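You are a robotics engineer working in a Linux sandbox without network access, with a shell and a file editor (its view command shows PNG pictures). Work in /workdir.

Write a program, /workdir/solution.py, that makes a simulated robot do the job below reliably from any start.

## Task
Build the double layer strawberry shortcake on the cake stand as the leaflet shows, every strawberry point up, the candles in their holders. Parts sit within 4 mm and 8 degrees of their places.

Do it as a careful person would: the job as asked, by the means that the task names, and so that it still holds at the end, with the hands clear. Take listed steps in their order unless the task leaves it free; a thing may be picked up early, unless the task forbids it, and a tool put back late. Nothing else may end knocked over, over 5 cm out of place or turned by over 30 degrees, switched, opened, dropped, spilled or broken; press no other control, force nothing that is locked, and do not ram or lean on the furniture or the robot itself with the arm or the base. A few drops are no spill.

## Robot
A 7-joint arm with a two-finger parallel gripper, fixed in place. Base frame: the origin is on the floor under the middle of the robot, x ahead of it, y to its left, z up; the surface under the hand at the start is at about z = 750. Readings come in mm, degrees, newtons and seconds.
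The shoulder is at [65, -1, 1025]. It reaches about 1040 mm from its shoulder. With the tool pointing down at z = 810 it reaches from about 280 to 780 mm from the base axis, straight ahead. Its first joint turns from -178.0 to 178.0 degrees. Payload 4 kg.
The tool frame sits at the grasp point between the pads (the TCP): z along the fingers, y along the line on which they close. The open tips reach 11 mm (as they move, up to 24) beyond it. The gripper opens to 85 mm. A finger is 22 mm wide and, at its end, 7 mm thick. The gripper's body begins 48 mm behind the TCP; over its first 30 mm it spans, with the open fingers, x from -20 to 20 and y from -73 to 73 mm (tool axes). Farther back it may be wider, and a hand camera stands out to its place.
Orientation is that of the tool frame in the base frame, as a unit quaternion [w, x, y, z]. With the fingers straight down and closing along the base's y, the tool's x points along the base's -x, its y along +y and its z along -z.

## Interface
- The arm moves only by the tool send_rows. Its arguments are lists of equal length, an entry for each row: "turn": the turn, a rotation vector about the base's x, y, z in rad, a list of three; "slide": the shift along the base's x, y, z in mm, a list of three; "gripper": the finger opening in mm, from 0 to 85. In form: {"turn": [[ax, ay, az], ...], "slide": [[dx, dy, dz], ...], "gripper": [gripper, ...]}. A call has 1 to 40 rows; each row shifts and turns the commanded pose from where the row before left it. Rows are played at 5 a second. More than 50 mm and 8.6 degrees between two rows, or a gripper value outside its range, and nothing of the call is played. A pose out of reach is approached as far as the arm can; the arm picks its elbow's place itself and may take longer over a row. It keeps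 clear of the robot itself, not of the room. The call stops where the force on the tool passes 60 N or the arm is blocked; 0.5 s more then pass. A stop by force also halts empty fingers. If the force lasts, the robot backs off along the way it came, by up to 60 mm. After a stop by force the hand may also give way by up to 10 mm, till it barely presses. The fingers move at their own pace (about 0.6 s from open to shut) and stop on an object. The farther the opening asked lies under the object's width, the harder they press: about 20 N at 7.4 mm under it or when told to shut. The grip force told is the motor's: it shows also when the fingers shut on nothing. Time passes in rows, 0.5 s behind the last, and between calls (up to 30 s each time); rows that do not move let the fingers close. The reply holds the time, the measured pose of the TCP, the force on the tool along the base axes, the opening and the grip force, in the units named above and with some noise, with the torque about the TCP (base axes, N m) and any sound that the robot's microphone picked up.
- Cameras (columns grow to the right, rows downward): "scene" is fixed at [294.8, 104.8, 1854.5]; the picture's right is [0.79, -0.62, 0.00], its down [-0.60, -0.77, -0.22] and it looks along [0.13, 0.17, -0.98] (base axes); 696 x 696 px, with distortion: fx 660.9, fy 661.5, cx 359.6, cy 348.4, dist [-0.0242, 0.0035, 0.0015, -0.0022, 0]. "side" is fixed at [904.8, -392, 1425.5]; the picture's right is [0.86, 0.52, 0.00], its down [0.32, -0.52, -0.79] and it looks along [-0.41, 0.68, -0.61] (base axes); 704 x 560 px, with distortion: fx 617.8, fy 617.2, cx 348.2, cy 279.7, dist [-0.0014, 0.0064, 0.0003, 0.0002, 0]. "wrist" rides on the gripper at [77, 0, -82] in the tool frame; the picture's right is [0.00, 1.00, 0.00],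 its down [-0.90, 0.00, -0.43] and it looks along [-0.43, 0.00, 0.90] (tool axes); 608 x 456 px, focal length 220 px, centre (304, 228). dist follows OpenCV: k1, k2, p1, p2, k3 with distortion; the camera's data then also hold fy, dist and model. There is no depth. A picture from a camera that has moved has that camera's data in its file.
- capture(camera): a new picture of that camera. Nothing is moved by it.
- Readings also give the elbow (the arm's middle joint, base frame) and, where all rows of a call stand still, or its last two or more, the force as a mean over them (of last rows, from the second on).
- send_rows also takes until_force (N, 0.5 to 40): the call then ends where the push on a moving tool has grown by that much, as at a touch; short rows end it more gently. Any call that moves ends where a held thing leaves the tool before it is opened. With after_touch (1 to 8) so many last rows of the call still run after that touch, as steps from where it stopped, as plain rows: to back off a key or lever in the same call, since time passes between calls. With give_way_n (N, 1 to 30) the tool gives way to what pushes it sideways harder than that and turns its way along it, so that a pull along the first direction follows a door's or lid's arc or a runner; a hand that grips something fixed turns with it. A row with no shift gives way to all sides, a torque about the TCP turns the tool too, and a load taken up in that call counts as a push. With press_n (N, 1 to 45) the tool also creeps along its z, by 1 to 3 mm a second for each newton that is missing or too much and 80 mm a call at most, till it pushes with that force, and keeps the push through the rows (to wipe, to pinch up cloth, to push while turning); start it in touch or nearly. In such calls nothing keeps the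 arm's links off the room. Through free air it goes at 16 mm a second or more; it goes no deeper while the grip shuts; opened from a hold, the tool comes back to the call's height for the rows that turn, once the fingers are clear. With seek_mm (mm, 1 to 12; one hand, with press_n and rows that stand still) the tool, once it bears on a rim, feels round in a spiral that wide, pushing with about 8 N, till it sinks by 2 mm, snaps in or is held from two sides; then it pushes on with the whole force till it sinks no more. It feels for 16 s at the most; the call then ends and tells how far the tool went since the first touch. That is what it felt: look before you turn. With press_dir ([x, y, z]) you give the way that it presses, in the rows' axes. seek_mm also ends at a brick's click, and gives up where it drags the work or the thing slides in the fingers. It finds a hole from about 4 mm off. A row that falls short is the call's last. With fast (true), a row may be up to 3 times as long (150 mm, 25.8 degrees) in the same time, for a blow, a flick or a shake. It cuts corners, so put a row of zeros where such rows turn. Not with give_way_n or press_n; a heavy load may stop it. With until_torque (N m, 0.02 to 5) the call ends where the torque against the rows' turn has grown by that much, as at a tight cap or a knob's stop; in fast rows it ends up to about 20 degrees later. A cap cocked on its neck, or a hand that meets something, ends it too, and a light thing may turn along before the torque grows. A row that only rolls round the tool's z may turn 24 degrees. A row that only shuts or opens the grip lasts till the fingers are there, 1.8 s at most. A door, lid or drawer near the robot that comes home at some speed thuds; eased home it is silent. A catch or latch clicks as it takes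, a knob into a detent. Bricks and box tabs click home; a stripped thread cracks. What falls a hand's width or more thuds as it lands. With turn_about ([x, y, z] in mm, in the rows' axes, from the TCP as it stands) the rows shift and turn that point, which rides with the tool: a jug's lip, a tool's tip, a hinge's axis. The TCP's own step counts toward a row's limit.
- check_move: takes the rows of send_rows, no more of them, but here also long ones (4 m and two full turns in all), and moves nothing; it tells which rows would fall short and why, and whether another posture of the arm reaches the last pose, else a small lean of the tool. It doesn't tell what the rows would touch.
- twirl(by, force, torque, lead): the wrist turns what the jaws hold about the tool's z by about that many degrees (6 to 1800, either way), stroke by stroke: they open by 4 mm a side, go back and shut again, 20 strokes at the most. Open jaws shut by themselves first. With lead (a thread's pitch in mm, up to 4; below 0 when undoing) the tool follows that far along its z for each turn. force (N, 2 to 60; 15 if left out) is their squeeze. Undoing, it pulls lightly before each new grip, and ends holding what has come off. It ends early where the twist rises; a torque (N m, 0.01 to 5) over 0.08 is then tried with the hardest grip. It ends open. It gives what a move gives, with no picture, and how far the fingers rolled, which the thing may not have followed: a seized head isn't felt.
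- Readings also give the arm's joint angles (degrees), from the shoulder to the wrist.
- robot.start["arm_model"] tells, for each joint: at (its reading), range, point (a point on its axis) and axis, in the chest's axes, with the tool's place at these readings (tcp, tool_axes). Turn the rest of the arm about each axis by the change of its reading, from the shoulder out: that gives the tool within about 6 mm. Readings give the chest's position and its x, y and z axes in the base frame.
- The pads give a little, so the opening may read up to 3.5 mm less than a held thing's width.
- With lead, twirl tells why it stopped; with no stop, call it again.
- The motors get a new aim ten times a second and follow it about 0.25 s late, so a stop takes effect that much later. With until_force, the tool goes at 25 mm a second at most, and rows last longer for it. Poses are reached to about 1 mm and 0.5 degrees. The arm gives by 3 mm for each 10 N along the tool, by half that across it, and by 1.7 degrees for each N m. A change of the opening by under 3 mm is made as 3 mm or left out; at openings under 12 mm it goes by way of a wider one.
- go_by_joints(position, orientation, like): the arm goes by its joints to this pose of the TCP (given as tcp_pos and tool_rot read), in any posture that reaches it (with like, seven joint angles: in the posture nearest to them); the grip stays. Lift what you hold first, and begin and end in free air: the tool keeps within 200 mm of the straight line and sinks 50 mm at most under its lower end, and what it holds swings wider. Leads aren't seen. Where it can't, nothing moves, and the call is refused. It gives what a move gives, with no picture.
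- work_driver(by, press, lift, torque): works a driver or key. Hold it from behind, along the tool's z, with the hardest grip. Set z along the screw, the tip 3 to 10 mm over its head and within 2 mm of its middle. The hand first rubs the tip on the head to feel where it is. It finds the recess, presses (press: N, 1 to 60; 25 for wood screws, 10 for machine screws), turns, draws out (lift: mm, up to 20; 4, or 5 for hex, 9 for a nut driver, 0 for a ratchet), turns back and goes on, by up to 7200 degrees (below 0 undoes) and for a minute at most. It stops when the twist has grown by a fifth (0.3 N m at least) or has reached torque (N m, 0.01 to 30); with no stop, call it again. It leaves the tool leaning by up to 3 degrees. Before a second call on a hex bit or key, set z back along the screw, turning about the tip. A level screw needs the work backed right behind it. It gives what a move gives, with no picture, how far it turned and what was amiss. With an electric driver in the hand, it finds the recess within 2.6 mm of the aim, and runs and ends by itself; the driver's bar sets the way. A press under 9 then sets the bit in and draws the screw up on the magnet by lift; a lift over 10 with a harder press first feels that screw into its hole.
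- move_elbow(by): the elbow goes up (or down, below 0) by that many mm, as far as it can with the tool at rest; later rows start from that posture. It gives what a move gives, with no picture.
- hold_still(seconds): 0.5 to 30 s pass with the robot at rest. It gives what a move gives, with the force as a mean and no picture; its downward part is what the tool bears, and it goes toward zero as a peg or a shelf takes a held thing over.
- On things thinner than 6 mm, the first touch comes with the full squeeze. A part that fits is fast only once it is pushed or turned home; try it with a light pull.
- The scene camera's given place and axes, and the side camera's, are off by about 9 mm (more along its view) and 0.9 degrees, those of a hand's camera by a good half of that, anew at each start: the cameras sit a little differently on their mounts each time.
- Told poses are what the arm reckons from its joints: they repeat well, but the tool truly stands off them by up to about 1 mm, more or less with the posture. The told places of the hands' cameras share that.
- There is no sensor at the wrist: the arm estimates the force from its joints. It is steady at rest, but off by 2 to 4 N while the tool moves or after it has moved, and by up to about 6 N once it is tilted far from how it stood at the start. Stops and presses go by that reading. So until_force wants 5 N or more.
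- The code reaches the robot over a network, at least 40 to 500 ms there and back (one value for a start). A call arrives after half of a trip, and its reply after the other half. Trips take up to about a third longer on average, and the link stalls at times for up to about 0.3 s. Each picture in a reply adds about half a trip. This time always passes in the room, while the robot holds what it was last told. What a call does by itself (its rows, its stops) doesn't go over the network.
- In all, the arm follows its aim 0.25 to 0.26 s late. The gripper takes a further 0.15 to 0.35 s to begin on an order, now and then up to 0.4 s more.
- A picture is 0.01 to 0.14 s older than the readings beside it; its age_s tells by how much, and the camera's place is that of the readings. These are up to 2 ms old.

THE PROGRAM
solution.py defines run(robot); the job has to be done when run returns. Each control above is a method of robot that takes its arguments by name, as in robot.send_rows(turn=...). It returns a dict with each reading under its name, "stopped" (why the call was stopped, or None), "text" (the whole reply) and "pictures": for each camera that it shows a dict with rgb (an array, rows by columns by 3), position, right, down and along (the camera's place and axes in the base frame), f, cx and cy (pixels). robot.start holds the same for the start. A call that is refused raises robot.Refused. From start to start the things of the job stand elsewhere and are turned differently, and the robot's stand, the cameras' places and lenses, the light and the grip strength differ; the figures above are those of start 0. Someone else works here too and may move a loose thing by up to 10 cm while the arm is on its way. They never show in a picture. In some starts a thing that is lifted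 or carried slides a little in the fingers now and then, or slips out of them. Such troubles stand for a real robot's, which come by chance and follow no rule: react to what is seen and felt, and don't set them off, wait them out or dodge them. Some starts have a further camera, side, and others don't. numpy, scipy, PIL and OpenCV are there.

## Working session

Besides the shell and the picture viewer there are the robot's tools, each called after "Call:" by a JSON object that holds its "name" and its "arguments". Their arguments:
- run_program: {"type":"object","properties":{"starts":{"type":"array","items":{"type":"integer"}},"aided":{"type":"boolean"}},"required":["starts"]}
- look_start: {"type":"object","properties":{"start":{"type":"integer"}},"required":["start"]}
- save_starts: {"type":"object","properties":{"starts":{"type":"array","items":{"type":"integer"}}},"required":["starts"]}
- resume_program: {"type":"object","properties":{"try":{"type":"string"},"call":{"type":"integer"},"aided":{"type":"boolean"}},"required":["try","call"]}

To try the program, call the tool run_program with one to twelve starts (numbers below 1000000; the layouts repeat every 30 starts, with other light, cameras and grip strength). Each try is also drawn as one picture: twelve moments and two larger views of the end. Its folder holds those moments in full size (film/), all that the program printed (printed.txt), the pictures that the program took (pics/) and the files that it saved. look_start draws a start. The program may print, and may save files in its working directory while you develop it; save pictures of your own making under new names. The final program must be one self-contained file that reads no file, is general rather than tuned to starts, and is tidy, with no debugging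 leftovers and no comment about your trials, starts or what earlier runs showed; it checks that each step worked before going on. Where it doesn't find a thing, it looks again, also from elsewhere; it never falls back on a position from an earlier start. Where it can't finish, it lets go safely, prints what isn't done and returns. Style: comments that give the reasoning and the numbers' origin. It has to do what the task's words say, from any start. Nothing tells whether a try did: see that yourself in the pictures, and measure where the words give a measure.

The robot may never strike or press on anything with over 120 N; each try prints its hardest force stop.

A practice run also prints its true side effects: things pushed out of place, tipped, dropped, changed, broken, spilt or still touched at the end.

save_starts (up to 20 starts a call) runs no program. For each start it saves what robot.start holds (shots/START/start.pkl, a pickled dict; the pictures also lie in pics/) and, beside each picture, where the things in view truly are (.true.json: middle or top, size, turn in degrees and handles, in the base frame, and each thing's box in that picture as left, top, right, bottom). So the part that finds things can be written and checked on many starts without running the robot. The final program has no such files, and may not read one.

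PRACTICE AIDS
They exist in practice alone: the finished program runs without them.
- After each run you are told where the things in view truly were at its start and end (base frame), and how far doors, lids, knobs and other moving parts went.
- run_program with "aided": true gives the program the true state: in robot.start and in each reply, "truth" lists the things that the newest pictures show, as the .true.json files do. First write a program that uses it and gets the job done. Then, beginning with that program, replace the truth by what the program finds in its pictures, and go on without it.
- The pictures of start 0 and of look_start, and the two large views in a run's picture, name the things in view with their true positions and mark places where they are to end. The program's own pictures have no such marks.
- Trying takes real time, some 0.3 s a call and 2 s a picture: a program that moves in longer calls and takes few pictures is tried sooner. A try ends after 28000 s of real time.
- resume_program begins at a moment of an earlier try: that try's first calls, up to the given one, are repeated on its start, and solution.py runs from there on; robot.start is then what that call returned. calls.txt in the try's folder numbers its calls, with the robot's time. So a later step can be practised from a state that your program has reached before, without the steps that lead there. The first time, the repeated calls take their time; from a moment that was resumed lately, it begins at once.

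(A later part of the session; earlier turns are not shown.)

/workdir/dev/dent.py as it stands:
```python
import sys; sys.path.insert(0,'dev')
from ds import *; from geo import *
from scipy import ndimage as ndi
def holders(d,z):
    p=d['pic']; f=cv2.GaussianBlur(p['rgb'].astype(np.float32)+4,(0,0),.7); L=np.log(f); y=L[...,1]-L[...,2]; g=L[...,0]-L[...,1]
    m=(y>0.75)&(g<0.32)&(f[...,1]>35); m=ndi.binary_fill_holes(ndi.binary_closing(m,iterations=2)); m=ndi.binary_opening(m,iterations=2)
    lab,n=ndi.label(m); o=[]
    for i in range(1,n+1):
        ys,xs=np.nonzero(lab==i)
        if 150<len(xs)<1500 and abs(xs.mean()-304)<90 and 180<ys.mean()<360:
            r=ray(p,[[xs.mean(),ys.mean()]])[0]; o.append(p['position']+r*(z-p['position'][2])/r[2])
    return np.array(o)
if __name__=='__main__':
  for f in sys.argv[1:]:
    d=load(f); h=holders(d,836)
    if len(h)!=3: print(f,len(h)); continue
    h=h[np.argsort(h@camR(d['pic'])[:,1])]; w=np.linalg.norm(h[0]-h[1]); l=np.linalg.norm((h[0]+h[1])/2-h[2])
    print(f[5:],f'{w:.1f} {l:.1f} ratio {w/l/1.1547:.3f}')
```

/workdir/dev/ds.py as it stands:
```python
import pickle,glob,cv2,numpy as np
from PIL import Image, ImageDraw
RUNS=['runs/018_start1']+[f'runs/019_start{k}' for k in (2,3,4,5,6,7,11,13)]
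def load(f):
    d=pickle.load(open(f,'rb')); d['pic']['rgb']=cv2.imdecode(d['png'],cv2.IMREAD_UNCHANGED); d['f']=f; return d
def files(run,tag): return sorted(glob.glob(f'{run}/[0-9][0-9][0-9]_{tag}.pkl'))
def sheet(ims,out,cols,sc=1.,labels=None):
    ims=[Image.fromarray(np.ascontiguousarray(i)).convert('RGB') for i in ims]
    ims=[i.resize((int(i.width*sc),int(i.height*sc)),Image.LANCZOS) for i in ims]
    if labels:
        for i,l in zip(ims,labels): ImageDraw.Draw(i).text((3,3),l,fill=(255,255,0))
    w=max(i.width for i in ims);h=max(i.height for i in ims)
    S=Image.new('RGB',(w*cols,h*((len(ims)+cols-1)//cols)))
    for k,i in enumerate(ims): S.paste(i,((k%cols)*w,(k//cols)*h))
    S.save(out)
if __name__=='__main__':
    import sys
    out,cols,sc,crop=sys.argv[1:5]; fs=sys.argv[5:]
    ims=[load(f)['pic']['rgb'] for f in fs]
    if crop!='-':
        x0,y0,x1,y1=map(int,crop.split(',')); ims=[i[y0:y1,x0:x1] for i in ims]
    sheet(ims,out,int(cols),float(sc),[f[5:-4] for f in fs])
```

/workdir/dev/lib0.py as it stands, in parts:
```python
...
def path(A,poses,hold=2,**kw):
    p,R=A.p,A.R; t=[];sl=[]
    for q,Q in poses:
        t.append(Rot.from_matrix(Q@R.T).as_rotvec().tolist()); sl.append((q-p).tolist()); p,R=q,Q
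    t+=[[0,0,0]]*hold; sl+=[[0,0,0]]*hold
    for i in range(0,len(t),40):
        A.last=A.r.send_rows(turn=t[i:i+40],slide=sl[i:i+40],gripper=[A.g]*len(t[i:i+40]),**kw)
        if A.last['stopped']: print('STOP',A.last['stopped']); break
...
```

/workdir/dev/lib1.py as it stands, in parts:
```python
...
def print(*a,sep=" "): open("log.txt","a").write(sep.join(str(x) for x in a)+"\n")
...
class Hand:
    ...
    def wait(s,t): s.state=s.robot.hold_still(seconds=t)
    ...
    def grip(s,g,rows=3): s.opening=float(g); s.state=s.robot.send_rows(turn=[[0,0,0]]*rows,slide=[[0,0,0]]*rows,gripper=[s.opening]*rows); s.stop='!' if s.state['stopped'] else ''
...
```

```bash
cd /workdir; cat > dev/dent3.py <<'E'
import sys; sys.path.insert(0,'dev')
from dent import *
for f in sys.argv[1:]:
    d=load(f); h=holders(d,836)
    if len(h)!=3: print(f,len(h)); continue
    t=[t for t in d['truth'] if 'top' in t['name']][0]; a=np.radians(t['yaw']+90); u=np.array([np.cos(a),np.sin(a),0])
    h=h[np.argsort(h@u)]; w=np.linalg.norm(h[0]-h[1]); l=np.linalg.norm((h[0]+h[1])/2-h[2]); print(f[-6:-4],f'{w/l/1.1547:.3f}',end=' | ')
print()
E
for d in runs/025_start*; do echo $d; cat $d/log.txt; python dev/dent3.py $d/*_d[0-9].pkl; done
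```

```text
runs/025_start13
shut 0.0/31.9
F 4.2 order 12.5 free 12.9/0.0
16.0/0.6 16.0/0.2 16.0/0.1 16.0/0.7 | 14.4/11.1 13.3/6.6 13.3/4.0 13.3/3.8
pinched ([767.0, 181.0, 816.0], -35.0, 0) [-31.  -0.  34.] t43 [781.3, 201.0, 855.1] F [-0.4, -0.5, 1.0] g 12.5 w 13.3 gf 3.8
  STOP stopped in row 8: the held thing left the too 13.3 4.4
rolled ([746.0, 151.0, 845.0], -35.0, 40) [-38.  -0.  39.] t51 [740.3, 142.4, 898.4] F [1.1, 1.1, -1.6] g 12.5 w 13.3 gf 4.2
lifted ([753.0, 165.0, 816.0], -34.0, 0) [-59.  -2.  72.] t53 [740.3, 143.0, 905.3] F [1.0, -0.5, -4.0] g 12.5 w 13.7 gf 4.6
waited ([753.0, 165.0, 816.0], -34.0, 0) [-60.  -3.  73.] t65 [740.2, 142.5, 906.9] F [1.1, 0.1, 0.4] g 12.5 w 12.5 gf 0.1
back ([753.0, 165.0, 816.0], -34.0, 0) [-52.  -2.  32.] t74 [781.0, 200.8, 856.3] F [-0.1, -0.8, 0.0] g 12.5 w 12.5 gf 0.0
  SHORT [772.2 189.7 882. ] [757.98782025 164.65121763 893.        ] [13.7, 76.2, -11.3, 2.4, 8.9, 97.6, 22.2]
([754.0, 165.0, 816.0], -36.0, 0)
F 5.2 order 11.9 free 12.2/0.0
15.6/1.4 15.6/1.8 15.6/1.4 15.6/1.3 | 14.1/13.8 12.9/5.9 12.9/5.7 12.9/5.6
pinched ([754.0, 165.0, 816.0], -36.0, 0) [-31.  -0.  35.] t108 [768.9, 184.6, 855.8] F [-0.3, 0.9, 0.5] g 11.9 w 12.9 gf 5.6
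rolled ([734.0, 138.0, 852.0], -36.0, 48) [-32.  -0.  38.] t115 [726.5, 127.3, 899.7] F [1.6, 0.8, 2.6] g 11.9 w 12.9 gf 5.7
lifted ([734.0, 138.0, 858.0], -35.0, 47) [-32.  -0.  38.] t118 [726.5, 127.1, 905.6] F [-0.7, -1.0, -4.7] g 11.9 w 12.9 gf 5.3
waited ([734.0, 138.0, 858.0], -35.0, 47) [-32.  -0.  38.] t129 [726.7, 127.0, 905.9] F [-0.9, -1.1, -4.7] g 11.9 w 12.9 gf 5.8
back ([752.0, 163.0, 816.0], -35.0, 0) [-33.   0.  38.] t138 [767.0, 184.0, 859.3] F [-4.0, -0.2, 2.7] g 11.9 w 12.9 gf 6.2
([752.0, 163.0, 816.0], -35.0, 0)
F 6.2 order 11.3 free 10.6/0.0
15.2/2.7 15.2/2.1 15.2/2.2 15.2/2.7 | 14.1/15.3 12.9/9.3 12.5/7.3 12.2/6.6
pinched ([752.0, 163.0, 816.0], -35.0, 0) [-31.   0.  35.] t174 [765.8, 182.8, 855.9] F [-0.1, 1.1, 0.3] g 11.3 w 12.2 gf 6.6
rolled ([733.0, 136.0, 852.0], -36.0, 48) [-31.  -1.  38.] t181 [725.6, 124.9, 899.2] F [0.7, 2.7, 2.2] g 11.3 w 12.2 gf 6.3
lifted ([733.0, 136.0, 859.0], -36.0, 49) [-30.  -1.  38.] t183 [725.5, 124.5, 905.7] F [-0.8, 0.0, -4.2] g 11.3 w 12.2 gf 7.0
waited ([733.0, 136.0, 859.0], -36.0, 49) [-30.  -1.  38.] t194 [725.6, 124.5, 905.8] F [-0.7, 0.1, -4.2] g 11.3 w 12.2 gf 6.0
back ([751.0, 162.0, 816.0], -36.0, 0) [-31.  -0.  37.] t204 [765.0, 181.6, 857.5] F [-2.5, -0.6, 0.7] g 11.3 w 12.2 gf 6.1
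([751.0, 162.0, 816.0], -36.0, 0)
F 7.2 order 10.7 free 10.6/0.1
14.8/3.3 14.8/2.7 14.4/1.7 14.4/2.2 | 12.9/14.8 12.2/8.8 12.2/8.0 11.8/7.0
pinched ([751.0, 162.0, 816.0], -36.0, 0) [-31.   0.  35.] t240 [764.9, 181.7, 855.7] F [-0.2, 1.7, -0.4] g 10.7 w 11.8 gf 7.0
rolled ([732.0, 136.0, 853.0], -36.0, 49) [-30.   1.  39.] t247 [723.2, 124.7, 899.8] F [0.6, 2.3, 1.7] g 10.7 w 11.8 gf 7.3
lifted ([732.0, 135.0, 859.0], -36.0, 49) [-30.   0.  39.] t249 [723.4, 123.5, 905.5] F [-0.4, -0.2, -3.9] g 10.7 w 11.8 gf 7.5
waited ([732.0, 135.0, 859.0], -36.0, 49) [-30.   0.  38.] t260 [723.5, 123.7, 905.6] F [-0.4, -0.1, -3.7] g 10.7 w 11.8 gf 7.4
back ([751.0, 161.0, 816.0], -34.0, 0) [-31.   2.  36.] t270 [764.2, 181.4, 857.4] F [-0.3, 1.5, 0.9] g 10.7 w 11.8 gf 7.4
([751.0, 161.0, 816.0], -34.0, 0)
d0 0.986 | d1 0.988 | d2 0.987 | d3 0.945 | d4 0.913 | 
runs/025_start5
shut 0.0/18.6
F 4.2 order 11.7 free 11.1/0.0
15.6/0.5 15.6/0.0 15.6/0.3 15.6/0.0 | 14.7/7.6 14.1/5.7 13.5/4.1 13.2/4.0
pinched ([758.0, 195.0, 816.0], -35.0, 0) [-31.   0.  35.] t40 [772.2, 215.3, 856.1] F [-0.3, 0.0, -0.7] g 11.7 w 13.2 gf 4.0
  STOP stopped in row 24: the held thing left the to 11.7 0.0
rolled ([749.0, 181.0, 816.0], -35.0, 0) [-50.   0.  73.] t48 [731.0, 156.0, 898.5] F [-2.1, 0.4, 1.2] g 11.7 w 11.7 gf 0.0
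  SHORT [764.6 203.4 885.8] [753.98097349 180.56422129 893.        ] [14.7, 75.0, -13.1, 4.4, 10.9, 97.2, 19.8]
([749.0, 181.0, 816.0], -35.0, 0)
F 5.2 order 11.0 free 10.5/0.0
15.6/2.1 15.6/2.2 15.6/2.6 15.6/2.4 | 14.7/9.4 13.5/7.4 13.2/6.2 12.9/5.4
pinched ([749.0, 181.0, 816.0], -35.0, 0) [-31.   1.  34.] t82 [762.8, 201.3, 855.1] F [-0.6, 0.1, -0.5] g 11.0 w 12.9 gf 5.4
rolled ([730.0, 153.0, 850.0], -36.0, 46) [-34.   1.  39.] t89 [722.0, 142.9, 900.3] F [0.4, 3.9, 4.1] g 11.0 w 12.9 gf 5.6
lifted ([729.0, 150.0, 854.0], -36.0, 42) [-37.   1.  39.] t91 [722.3, 142.1, 906.3] F [-2.7, -0.8, -4.4] g 11.0 w 13.2 gf 5.7
waited ([749.0, 180.0, 816.0], -37.0, 0) [-47.   0.  90.] t102 [721.9, 142.3, 906.8] F [-1.2, 0.8, 0.5] g 11.0 w 10.5 gf 0.0
  STOP stopped in row 1: the held thing left the too 10.5 0.1
back ([749.0, 181.0, 813.0], -37.0, 1) [-32.  -0.  42.] t112 [763.1, 200.0, 860.0] F [-1.5, -2.5, 4.1] g 11.0 w 10.5 gf 0.2
([750.0, 181.0, 816.0], -37.0, 0)
F 6.2 order 10.2 free 9.6/0.0
15.3/4.4 14.7/2.9 14.4/2.7 14.4/2.4 | 13.5/9.6 12.9/8.1 12.3/7.5 12.3/7.7
pinched ([750.0, 180.0, 816.0], -37.0, 0) [-32.   1.  35.] t145 [764.6, 200.4, 855.5] F [0.0, -1.1, 0.0] g 10.2 w 12.3 gf 7.7
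rolled ([730.0, 154.0, 853.0], -36.0, 49) [-31.   0.  38.] t152 [722.1, 143.9, 900.1] F [-0.4, 2.5, 2.5] g 10.2 w 12.3 gf 7.6
lifted ([730.0, 153.0, 859.0], -36.0, 49) [-31.   1.  38.] t154 [721.6, 143.2, 906.4] F [-2.3, 1.5, -4.0] g 10.2 w 12.3 gf 7.8
waited ([730.0, 153.0, 859.0], -36.0, 49) [-32.   1.  38.] t165 [721.5, 143.3, 906.6] F [-3.0, 1.3, -4.4] g 10.2 w 12.3 gf 7.5
back ([750.0, 180.0, 816.0], -36.0, 0) [-30.   1.  37.] t174 [763.6, 198.7, 857.4] F [-3.1, -0.9, 2.2] g 10.2 w 12.3 gf 7.4
([750.0, 180.0, 816.0], -36.0, 0)
F 7.2 order 9.4 free 8.7/0.1
15.3/6.0 14.4/4.7 14.1/3.1 13.5/2.8 | 13.2/10.0 12.3/8.5 12.3/8.2 12.3/8.7
pinched ([750.0, 180.0, 816.0], -36.0, 0) [-31.  -0.  34.] t208 [764.8, 200.1, 855.4] F [-0.4, 0.6, 0.2] g 9.4 w 12.3 gf 8.7
rolled ([730.0, 152.0, 853.0], -35.0, 49) [-31.   1.  38.] t215 [721.5, 142.2, 900.1] F [-1.3, 2.9, -0.1] g 9.4 w 12.3 gf 7.9
lifted ([730.0, 152.0, 859.0], -35.0, 50) [-31.   1.  38.] t217 [721.9, 141.5, 905.9] F [-2.1, 0.5, -5.0] g 9.4 w 12.3 gf 7.7
waited ([731.0, 152.0, 859.0], -35.0, 50) [-30.   1.  38.] t228 [722.0, 141.6, 906.1] F [-2.0, 0.5, -5.0] g 9.4 w 12.3 gf 8.2
back ([750.0, 177.0, 816.0], -32.0, 0) [-32.   2.  36.] t237 [763.4, 198.3, 856.9] F [-3.3, -1.0, 2.1] g 9.4 w 12.3 gf 8.0
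([751.0, 177.0, 816.0], -32.0, 0)
d0 0.981 | d1 0.987 | d2 0.987 | d3 0.978 | d4 0.970 | 
```

```bash
cd /workdir; cat > dev/t25.py <<'E'
def run(robot):
    H=Hand(robot); rng=np.random.default_rng(1); g=20.; H.grip(0,4); H.grip(g,1); print(g,H.state['width'])
    for k in range(220):
        while True:
            n=g+rng.choice([-1,1])*rng.uniform(3,7.5)
            if 9<n<24: break
        g=round(n,2); H.grip(g,1); print(g,H.state['width'])
    for k in range(12):
        for g in (14.6,17.7,11.5): H.grip(g,1); print(g,H.state['width'])
    for g in (11,10.5,10,10.5,11,11.5,12,11.2,10.8,11.6,11.3,11.0,10.7,10.4): H.grip(g,1); a=H.state['width']; H.wait(1); print(g,H.state['width'],a)
E
cat dev/lib1.py dev/t25.py > solution.py
```

```text
(no output)
```

Call:
{"name": "run_program", "arguments": {"starts": [13], "aided": true}}

```text
start 13: the program ran to its end; ended at 393 s after 286 calls; force stops 0; side effects: none; picture: runs/026_start13/film.png
truly, at the start (base frame, mm): cake stand middle [547.0, 365.0, 777.0], turned -45.0 degrees; bottom sponge layer middle [363.0, 584.0, 825.0], turned -35.0 degrees; top sponge layer middle [767.0, 181.0, 816.0], turned -35.0 degrees; hulled strawberry middle [298.0, 349.0, 777.0], turned -45.0 degrees; hulled strawberry middle [319.0, 421.0, 777.0], turned 2.0 degrees; hulled strawberry middle [244.0, 397.0, 777.0], turned 49.0 degrees; hulled strawberry middle [268.0, 471.0, 777.0], turned 96.0 degrees; hulled strawberry middle [196.0, 451.0, 777.0], turned 143.0 degrees; hulled strawberry middle [212.0, 518.0, 777.0], turned -170.0 degrees; hulled strawberry middle [148.0, 504.0, 777.0], turned -123.0 degrees; hulled strawberry middle [530.0, 114.0, 777.0], turned -76.0 degrees; hulled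 strawberry middle [600.0, 133.0, 777.0], turned -29.0 degrees; hulled strawberry middle [585.0, 67.0, 777.0], turned 18.0 degrees; hulled strawberry middle [650.0, 81.0, 777.0], turned 65.0 degrees; hulled strawberry middle [633.0, 14.0, 777.0], turned 112.0 degrees; hulled strawberry middle [705.0, 34.0, 777.0], turned 159.0 degrees
truly, at the end (base frame, mm): cake stand middle [547.0, 365.0, 777.0], turned -45.0 degrees; bottom sponge layer middle [363.0, 584.0, 825.0], turned -35.0 degrees; top sponge layer middle [767.0, 181.0, 816.0], turned -35.0 degrees; hulled strawberry middle [298.0, 349.0, 777.0], turned -45.0 degrees; hulled strawberry middle [319.0, 421.0, 777.0], turned 2.0 degrees; hulled strawberry middle [244.0, 397.0, 777.0], turned 49.0 degrees; hulled strawberry middle [268.0, 471.0, 777.0], turned 96.0 degrees; hulled strawberry middle [196.0, 451.0, 777.0], turned 143.0 degrees; hulled strawberry middle [212.0, 518.0, 777.0], turned -170.0 degrees; hulled strawberry middle [148.0, 504.0, 777.0], turned -123.0 degrees; hulled strawberry middle [530.0, 114.0, 777.0], turned -76.0 degrees; hulled strawberry middle [600.0, 133.0, 777.0], turned -29.0 degrees; hulled strawberry middle [585.0, 67.0, 777.0], turned 18.0 degrees; hulled strawberry middle [650.0, 81.0, 777.0], turned 65.0 degrees; hulled strawberry middle [633.0, 14.0, 777.0], turned 112.0 degrees; hulled strawberry middle [705.0, 34.0, 777.0], turned 159.0 degrees
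```

```bash
cd /workdir; python - <<'E'
import numpy as np
L=[list(map(float,l.split())) for l in open('runs/026_start13/log.txt')]
A=np.array([l[:2] for l in L[:221]]); e=A[:,1]-A[:,0]; print('err',e.mean(),e.std(),e.min(),e.max())
print(np.unique(A[:,1]))
d=np.diff(A[:,1]); want=A[1:,0]-A[:-1,1]
for s in (-1,1):
    i=np.nonzero(np.sign(d)==s)[0]; i=i[np.argsort(abs(want[i]))]; print(' '.join(f'{abs(want[k]):.1f}>{abs(d[k]):.1f}' for k in i))
print(L[221:257]); print(L[257:])
E
```

```text
err -0.03520361990950241 0.34455503364283574 -0.8500000000000014 0.8399999999999999
[ 8.4  8.7  9.1  9.5  9.9 10.6 11.  11.8 12.2 12.5 12.9 13.3 13.7 14.1
 14.4 14.8 15.2 15.6 16.  16.3 16.7 17.1 17.5 17.9 18.2 18.6 19.4 19.8
 20.1 20.5 20.9 21.3 21.7 22.  22.4 22.8 23.2 23.6 23.9]
2.6>3.1 2.9>3.1 2.9>3.4 3.2>2.7 3.4>4.2 3.4>3.8 3.4>4.2 3.4>3.1 3.4>3.8 3.5>3.0 3.6>3.8 3.6>3.8 3.6>3.8 3.6>3.8 3.6>3.4 3.7>3.8 3.7>3.8 3.7>4.2 3.7>4.2 3.7>4.1 3.8>3.8 3.8>4.2 3.8>3.8 3.8>3.0 3.9>4.5 3.9>4.2 3.9>4.2 3.9>3.8 3.9>4.1 3.9>4.2 4.0>4.2 4.0>3.8 4.1>3.8 4.1>4.5 4.2>3.8 4.2>3.8 4.2>3.8 4.2>3.8 4.3>4.2 4.3>4.5 4.3>4.5 4.3>4.5 4.4>4.2 4.4>4.6 4.6>4.5 4.7>5.3 4.7>5.3 4.7>4.9 4.8>4.5 4.8>5.3 4.8>4.9 4.8>5.7 4.9>5.0 4.9>5.3 4.9>5.4 5.0>4.9 5.0>5.0 5.0>4.9 5.0>4.2 5.0>5.7 5.1>5.0 5.1>5.3 5.1>5.3 5.2>4.9 5.2>5.3 5.3>5.3 5.3>4.9 5.5>5.3 5.5>5.3 5.5>6.1 5.5>5.4 5.6>5.4 5.6>6.1 5.7>5.7 5.7>6.1 5.8>6.1 5.9>6.1 5.9>6.0 5.9>6.1 6.0>6.1 6.1>6.1 6.1>5.7 6.1>6.1 6.1>6.1 6.2>6.4 6.2>5.7 6.2>6.1 6.2>6.0 6.3>6.4 6.4>6.0 6.4>6.1 6.4>6.1 6.5>7.2 6.5>7.2 6.7>6.9 6.7>6.9 6.7>6.8 6.8>6.4 6.8>7.2 6.8>7.3 6.9>6.8 6.9>6.4 6.9>6.8 7.0>6.8 7.0>7.2 7.3>7.2 7.3>7.2 7.4>7.2 7.4>7.2 7.5>7.2
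2.4>2.7 2.7>2.7 2.7>3.0 2.7>2.7 2.8>2.6 2.8>3.0 2.9>3.1 2.9>3.0 3.0>3.1 3.0>2.6 3.0>3.1 3.3>3.4 3.4>3.8 3.4>3.0 3.4>3.4 3.5>3.1 3.5>3.1 3.6>4.2 3.7>3.8 3.7>4.1 3.7>4.2 3.8>3.8 3.8>4.2 3.9>3.8 4.1>4.2 4.1>3.8 4.2>3.8 4.2>4.2 4.3>4.2 4.3>4.1 4.3>3.8 4.3>3.8 4.3>3.8 4.3>4.2 4.4>3.8 4.4>3.8 4.4>3.8 4.4>4.2 4.4>3.8 4.4>4.5 4.5>4.9 4.5>4.6 4.5>4.2 4.6>4.2 4.6>4.9 4.6>4.2 4.7>4.5 4.7>5.3 4.7>4.9 4.8>4.9 4.8>4.9 4.8>5.0 4.9>5.4 4.9>5.3 4.9>4.9 4.9>5.0 4.9>4.9 5.0>4.9 5.0>4.5 5.0>5.3 5.1>5.3 5.1>4.9 5.1>4.9 5.3>5.3 5.3>4.9 5.4>6.0 5.4>5.3 5.5>5.4 5.5>5.0 5.5>5.4 5.6>5.3 5.6>5.7 5.7>6.1 5.8>6.1 5.8>6.0 5.8>5.7 5.9>6.1 6.0>6.4 6.0>5.7 6.0>5.7 6.0>6.1 6.0>6.0 6.0>6.1 6.1>6.0 6.2>5.7 6.2>6.1 6.3>6.1 6.3>6.1 6.5>6.1 6.5>6.8 6.5>7.2 6.6>6.8 6.6>7.2 6.6>7.3 6.6>6.1 6.8>6.8 6.8>6.4 6.9>7.2 6.9>7.2 6.9>7.3 7.0>7.2 7.0>7.3 7.1>6.8 7.3>7.2 7.5>7.2 7.5>8.0 7.5>7.9 7.5>7.2 7.6>7.3 7.7>8.3
[[14.6, 14.1], [17.7, 17.9], [11.5, 10.6], [14.6, 14.8], [17.7, 17.9], [11.5, 10.6], [14.6, 14.8], [17.7, 17.9], [11.5, 10.6], [14.6, 15.2], [17.7, 17.9], [11.5, 11.0], [14.6, 15.2], [17.7, 17.9], [11.5, 11.0], [14.6, 15.2], [17.7, 17.9], [11.5, 11.0], [14.6, 15.2], [17.7, 17.9], [11.5, 11.0], [14.6, 15.2], [17.7, 17.9], [11.5, 11.0], [14.6, 15.2], [17.7, 17.9], [11.5, 11.0], [14.6, 15.2], [17.7, 17.9], [11.5, 11.0], [14.6, 15.2], [17.7, 17.9], [11.5, 11.0], [14.6, 15.2], [17.7, 17.9], [11.5, 11.0]]
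[[11.0, 11.0, 11.0], [10.5, 11.0, 11.0], [10.0, 10.3, 10.3], [10.5, 10.3, 10.3], [11.0, 10.3, 10.3], [11.5, 10.3, 10.3], [12.0, 10.3, 10.3], [11.2, 10.3, 10.3], [10.8, 10.3, 10.3], [11.6, 10.3, 10.3], [11.3, 10.3, 10.3], [11.0, 10.3, 10.3], [10.7, 10.3, 10.3], [10.4, 10.3, 10.3]]
```

```bash
cd /workdir && ls && ls dev src runs && cat src/a1.py
```

```text
dev
pics
runs
shots
solution.py
src
start0
view
dev:
ba0.py
crop.py
dent.py
dent2.py
dent3.py
ds.py
geo.py
he0.npy
leaf.py
leafplane.npy
lib0.py
lib1.py
m1.py
m2.py
m3.py
m4.py
mont.py
rect.py
t1.py
t10.py
t11.py
t12.py
t13.py
t14.py
t15.py
t16.py
t2.py
t20.py
t21.py
t22.py
t23.py
t24.py
t25.py
t3.py
t4.py
t5.py
t6.py
t7.py
t8.py
t9.py

runs:
002_start0
003_start0
004_start0
005_start0
006_start0
007_start0
008_start0
009_start0
010_start0
011_start0
012_start0
013_start0
014_start0
015_start0
016_start0
017_start0
018_start1
019_start11
019_start13
019_start2
019_start3
019_start4
019_start5
019_start6
019_start7
020_start11
020_start13
020_start5
021_start11
021_start13
022_start13
023_start13
024_start11
024_start13
024_start7
025_start13
025_start5
026_start13

src:
a1.py
import numpy as np, cv2, pickle
def print(*a): open("log.txt","a").write(" ".join(str(x) for x in a)+"\n")
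from scipy.spatial.transform import Rotation
UP=np.array([0,0,1.]); CAM=np.array([77.,0,-82])
def flat(a,r=1.): a=np.radians(a); return np.array([r*np.cos(a),r*np.sin(a),0.])
def azim(v): return np.degrees(np.arctan2(v[1],v[0]))
def wrap(a,p=360.): return (a+p/2)%p-p/2
def at(p,z): return np.array([p[0],p[1],z],float)
def spin(axis,deg): return Rotation.from_rotvec(np.radians(deg)*np.asarray(axis,float)).as_matrix()
def pointing(az,lean=0.):
    h=flat(az); t=np.radians(lean); z=-np.cos(t)*UP+np.sin(t)*h; x=np.cos(t)*h+np.sin(t)*UP
    return np.column_stack([x,np.cross(z,x),z])
def tip_reach(w): return 24-57.15*(1-np.sqrt(1-((w/2-6)/57.15)**2))
def ease(n): return (1-np.cos(np.linspace(0,np.pi,n+1)[1:]))/2
def line(a,b,speed=200.,turn=38.):
    (p,R),(q,Q)=a,b; rv=Rotation.from_matrix(Q@R.T).as_rotvec()
    n=int(np.ceil(max(np.linalg.norm(q-p)/speed,np.degrees(np.linalg.norm(rv))/turn)*5*np.pi/2)); n=max(n,1)
    return [(p+(q-p)*s,Rotation.from_rotvec(rv*s).as_matrix()@R) for s in ease(n)]
def rolled(p,R,pivot,az,deg):
    Q=spin(flat(az-90),deg); return pivot+Q@(p-pivot),Q@R
class Hand:
    def __init__(s,robot): s.robot=robot; s.state=robot.start; s.opening=85.; s.n=0
    @property
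    def pos(s): return np.array(s.state['tcp_pos'],float)
    @property
    def rot(s): w,x,y,z=s.state['tool_rot']; return Rotation.from_quat([x,y,z,w]).as_matrix()
    def follow(s,poses,rest=1,**kw):
        poses=[(s.pos,s.rot)]+list(poses); poses+=[poses[-1]]*rest
        turn=[Rotation.from_matrix(b[1]@a[1].T).as_rotvec().tolist() for a,b in zip(poses,poses[1:])]
        slide=[(b[0]-a[0]).tolist() for a,b in zip(poses,poses[1:])]
        for i in range(0,len(turn),40):
            s.state=s.robot.send_rows(turn=turn[i:i+40],slide=slide[i:i+40],gripper=[s.opening]*len(turn[i:i+40]),**kw)
            if s.state['stopped']: print('  STOP',s.state['stopped']); return False
        if np.linalg.norm(s.pos-poses[-1][0])>4: print('  SHORT',s.pos,poses[-1][0],s.state['joint angles'])
        return True
    def move(s,p,R=None,speed=200.,**kw): return s.follow(line((s.pos,s.rot),(p,s.rot if R is None else R),speed),**kw)
    def travel(s,p,R,height,speed=200.):
        h=max(height,0); way=[(s.pos,s.rot)]
        if s.pos[2]<h-2: way.append((at(s.pos,h),s.rot))
        a0,a1=azim(np.cross(UP,s.rot[:,1])*-1),azim(np.cross(UP,R[:,1])*-1)
        r0,r1=wrap(a0-azim(s.pos)),wrap(a1-azim(p)); top=at(p,max(h,p[2]))
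        if abs(r1-r0)>140:
            mid=(way[-1][0]+top)/2; way.append((mid,pointing(azim(mid)+(r0+r1)/2)))
        way.append((top,R))
        if p[2]<h-1: way.append((p,R))
        return s.follow([x for a,b in zip(way,way[1:]) for x in line(a,b,speed)])
    def grip(s,g,rows=3): s.opening=float(g); s.follow([],rest=rows)
    def show(s,tag):
        l=s.state; print(f"{tag} t{l['time']:.0f}",l['tcp_pos'],'F',l['force'],'g',s.opening,'w',l['width'],'gf',l['grip_force'])
    def look(s,tag,cam='wrist'):
        r=s.robot.capture(camera=cam); s.n+=1; pic=dict(r['pictures'][cam]); pic['rgb']=None
        pickle.dump(dict(pic=pic,truth=r['truth'],state={k:v for k,v in s.state.items() if k not in('pictures','truth')},png=cv2.imencode('.png',r['pictures'][cam]['rgb'])[1]),open(f'{s.n:03d}_{tag}.pkl','wb'))
        return r['truth']
def find(T,n):
    t=[t for t in T if n in t['name']]; return t[0] if t else None
def over(H,c,z,height=205.,lean=10.,az=None,clear=930):
    R=pointing(azim(c) if az is None else az,lean); H.travel(at(c,z+height)-R@CAM,R,clear)
def near_az(az,p,period=180.): return azim(p)+wrap(az-azim(p),period)
def brief(t): return None if t is None else (t['centre'],t['yaw'],t['tilt'])
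def run(robot):
    H=Hand(robot); T=robot.start['truth']; S=np.array(find(T,'stand')['centre']); board=762.; kit=find(T,'stand')['yaw']
    R=pointing(azim(S),5); p=at(S,1130)-R@CAM-flat(azim(S),60)
    q=Rotation.from_matrix(R).as_quat(); H.state=robot.go_by_joints(position=p.tolist(),orientation=[q[3],*q[:3]],like=[azim(S),20,0,90,0,70,0]); H.show('over')
    T=H.look('survey'); berries=[np.array(t['centre']) for t in T if 'straw' in t['name']]
    berries.append(S+spin(UP,kit)@[381,-185,0]) if len(berries)<14 else 0
    if len(berries)<14: print('only',len(berries))
    B=np.array(find(T,'bottom')['centre']); U=np.array(find(T,'top')['centre'])
    G=np.mean([b for b in berries if (b-S)@flat(kit)<0],0)
    for da,lean,d in [(0,0,190),(0,28,180),(-80,20,170),(-80,-12,200),(80,-12,200),(80,20,170)]:
        R=pointing(azim(G)+da,lean); view=R@[-.25,0,.97]; H.travel(at(G,board+15)-view*(d+30)-R@CAM,R,880); H.look('cal')
    # bottom
    surf=board+66; over(H,S,board+62); T=H.look('stand'); 
    over(H,B,surf); T=H.look('bottom')
    for k in range(6):
        t=find(T,'bottom'); C=np.array(t['centre']); S=np.array(find(T,'stand')['centre']); surf=t['foot_top_z'][0]+38; dyaw=wrap(kit-t['yaw'],45); d=at(S-C,0)
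        print('bottom',brief(t),brief(find(T,'stand')))
        if np.linalg.norm(d)<1.5 and abs(dyaw)<1.1: break
        angs=t['yaw']+22.5+45*np.arange(8); far=np.linalg.norm(d)>30
        if far: a=angs[np.argmin(abs(wrap(angs-azim(d))))]
        else: a=min(angs,key=lambda a:abs((d-flat(a+dyaw,96)+flat(a,96))@flat(a+90)))
        p=at(C+flat(a,80),surf+2.5+23.8); az=near_az(a,p); R=pointing(az)
        H.opening=40.; H.travel(p+50*UP,R,915); H.look('peak'); H.move(p,speed=60); 
        for g in (25,22,19): H.grip(g,8)
        H.show('pinched')
        q=at(S+flat(a+dyaw,80),board+62.5+2.5+23.8); Q=pointing(az+dyaw)
        if far:
            H.move(p+9*UP,speed=20); H.show('nose up'); print(brief(find(H.look('nose'),'bottom')))
            H.move(at(q,p[2]+7),Q,speed=70); H.show('dragged'); print(brief(find(H.look('dragged'),'bottom')))
        else:
            H.move(p+5*UP,speed=20); H.move(q+5*UP,Q,speed=15)
        H.move(q+UP,Q,speed=20); H.show('down'); H.grip(40,5)
        over(H,S,board+62,clear=915); T=H.look('bottom_on')
    def berry(slot,az,base,clear,tag):
        b=berries.pop(0); R=pointing(near_az(az,slot)); H.opening=45.
        Rp=pointing(near_az(az,slot)-azim(slot)+azim(b))
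        for k in range(4):
            H.travel(at(b,board+32+70),Rp,clear); T=H.look('berry'); c=[t for t in T if 'straw' in t['name'] and t['centre'][2]<790]
            c=[t for t in c if min([np.linalg.norm(o-t['centre']) for o in berries]+[99])>10]
            if not c: print('BERRY NOT SEEN',b); break
            t=min(c,key=lambda t:np.linalg.norm(b-t['centre'])); e=np.linalg.norm(b-t['centre']); b=np.array(t['centre'])
            if e>3: print('MOVED',e,brief(t))
            if e<15: break
        H.move(at(b,board+32),speed=100); H.grip(25,4); H.move(at(b,board+32+25),speed=100); H.look('held')
        w=H.state['width'],H.state['grip_force']
        over(H,slot[3],base,clear=clear); T=H.look(tag+'_pre'); 
        c=[t for t in T if 'straw' in t['name']]; t=min(c,key=lambda t:np.linalg.norm(H.pos-t['centre']))
        inhand=np.round((t['centre']-H.pos)@H.rot,0)
        H.travel(at(slot,base+32+35),R,base+32+45); H.move(at(slot,base+32+.5),speed=50); F=H.state['force']; gf=H.state['grip_force']; H.grip(38,3)
        over(H,slot[3],base,clear=base+32+45); T=H.look(tag+'_post')
        c=[t for t in T if 'straw' in t['name']]; t=min(c,key=lambda t:np.linalg.norm(at(slot,base+15)-t['centre']))
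        print('berry',w,'inhand',inhand,'F',F[2],gf,'err',np.round(t['centre']-at(slot,base+15),1),t['tilt'])
        return T
    class Slot(list): pass
    t=find(T,'bottom'); C=np.array(t['centre']); yaw=t['yaw']; surf=t['foot_top_z'][0]+38
    for k in range(8):
        a=yaw+45*k; s=C+flat(a,76); T=berry([s[0],s[1],0,C],a+90,surf,910,'low')
    t=find(T,'bottom'); print('bottom',brief(t)); C=np.array(t['centre']); yaw=t['yaw']; peaks=t['foot_top_z'][1]
    # top
    H.opening=72.; over(H,U,board+66,height=170,lean=15); T=H.look('top'); t=find(T,'top'); U=np.array(t['centre']); print('top',brief(t))
    az=near_az(t['yaw']+30,U,120); R=pointing(az,12); dyaw=wrap(yaw-t['yaw'],45)
    p=at(U+flat(az,15),board+67+11*np.sin(np.radians(12)))-R[:,2]*tip_reach(53)
    H.move(p+40*UP,R); H.look('top_near'); H.move(p,speed=50); H.move(p)
    for g in (62.5,59.5,56.5,53.5,50.5,47.5): H.grip(g,8)
    H.show('pinched'); H.look('top_pinched')
    def rel(tag):
        t=find(H.look(tag),'top'); H.show(f"{tag} {brief(t)} {np.round((t['centre']-H.pos)@H.rot,0)}"); return t
    piv=at(U-flat(az,62),board+28); H.follow([(lambda a,b:(a+2*UP*min(1,4*s),b))(*rolled(p,R,piv,az,26*s)) for s in ease(18)]); rel('rolled')
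    q=at(C,0)+spin(UP,dyaw)@(p-at(U,0))+(peaks-board-28)*UP; Q=spin(UP,dyaw)@R; piv=at(C-flat(az+dyaw,86),peaks)
    q1,Q1=rolled(q,Q,piv,az+dyaw,26)
    H.move(at(H.pos,q1[2]+30),speed=60); rel('lifted'); H.move(q1+30*UP,Q1,speed=70); rel('carried'); H.move(q1+6*UP,speed=30)
    H.follow([(lambda a,b:(a+UP*(6-5*s),b))(*rolled(q,Q,piv,az+dyaw,26*(1-s))) for s in ease(18)]); t=rel('landed')
    for k in range(2):
        d=at(C-t['centre'],0); e=wrap(yaw-t['yaw'],15)
        if np.linalg.norm(d)<1.5 and abs(e)<1.1 or H.state['grip_force']<2: break
        p,R=H.pos,H.rot; q=at(C,0)+spin(UP,e)@(p-at(t['centre'],0)); Q=spin(UP,e)@R
        a=rolled(p+3*UP,R,piv,az+dyaw,4); b=rolled(q+3*UP,Q,piv,az+dyaw,4)
        H.follow(line((p,R),a,20,8)+line(a,b,15,8)+line(b,(q,Q),20,8)); t=rel('nudged')
    H.grip(70,10); surf=peaks+38; over(H,C,surf,clear=surf+60); T=H.look('top_on'); t=find(T,'top'); print('top',brief(t)); U=np.array(t['centre']); yaw=t['yaw']
    for k in range(6):
        a=yaw+60*k; s=U+flat(a,72); T=berry([s[0],s[1],0,U],a+90,surf,surf+80,'high')
    t=find(T,'top'); print('top',brief(t)); U=np.array(t['centre']); yaw=t['yaw']
    S0=np.array(find(robot.start['truth'],'stand')['centre'])
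    for k in range(3):
        K=S0+spin(UP,kit)@[50*(k-1),-185,0]; h=U+flat(yaw+90+120*k,27); R=pointing(azim(U)); H.opening=26.; clear=surf+80+60
        H.travel(at(K,board+65+50),R,clear); H.look('candle'); H.move(at(K,board+65),speed=80); H.move(at(K,board+65)); H.grip(4,5); H.look('candle_pinched'); H.move(at(K,board+65+30),speed=50); H.look('candle_held'); H.show('candle')
        z=surf+15+56
        H.travel(at(h,z+10),R,clear); H.move(at(h,z+8)); H.look('candle_over'); H.move(at(h,z-14),speed=15); H.show('in'); H.look('candle_in'); H.grip(20,3); H.move(at(h,z+50),speed=80); H.look('candle_left')
    over(H,U,surf,clear=surf+120); H.look('end')
```

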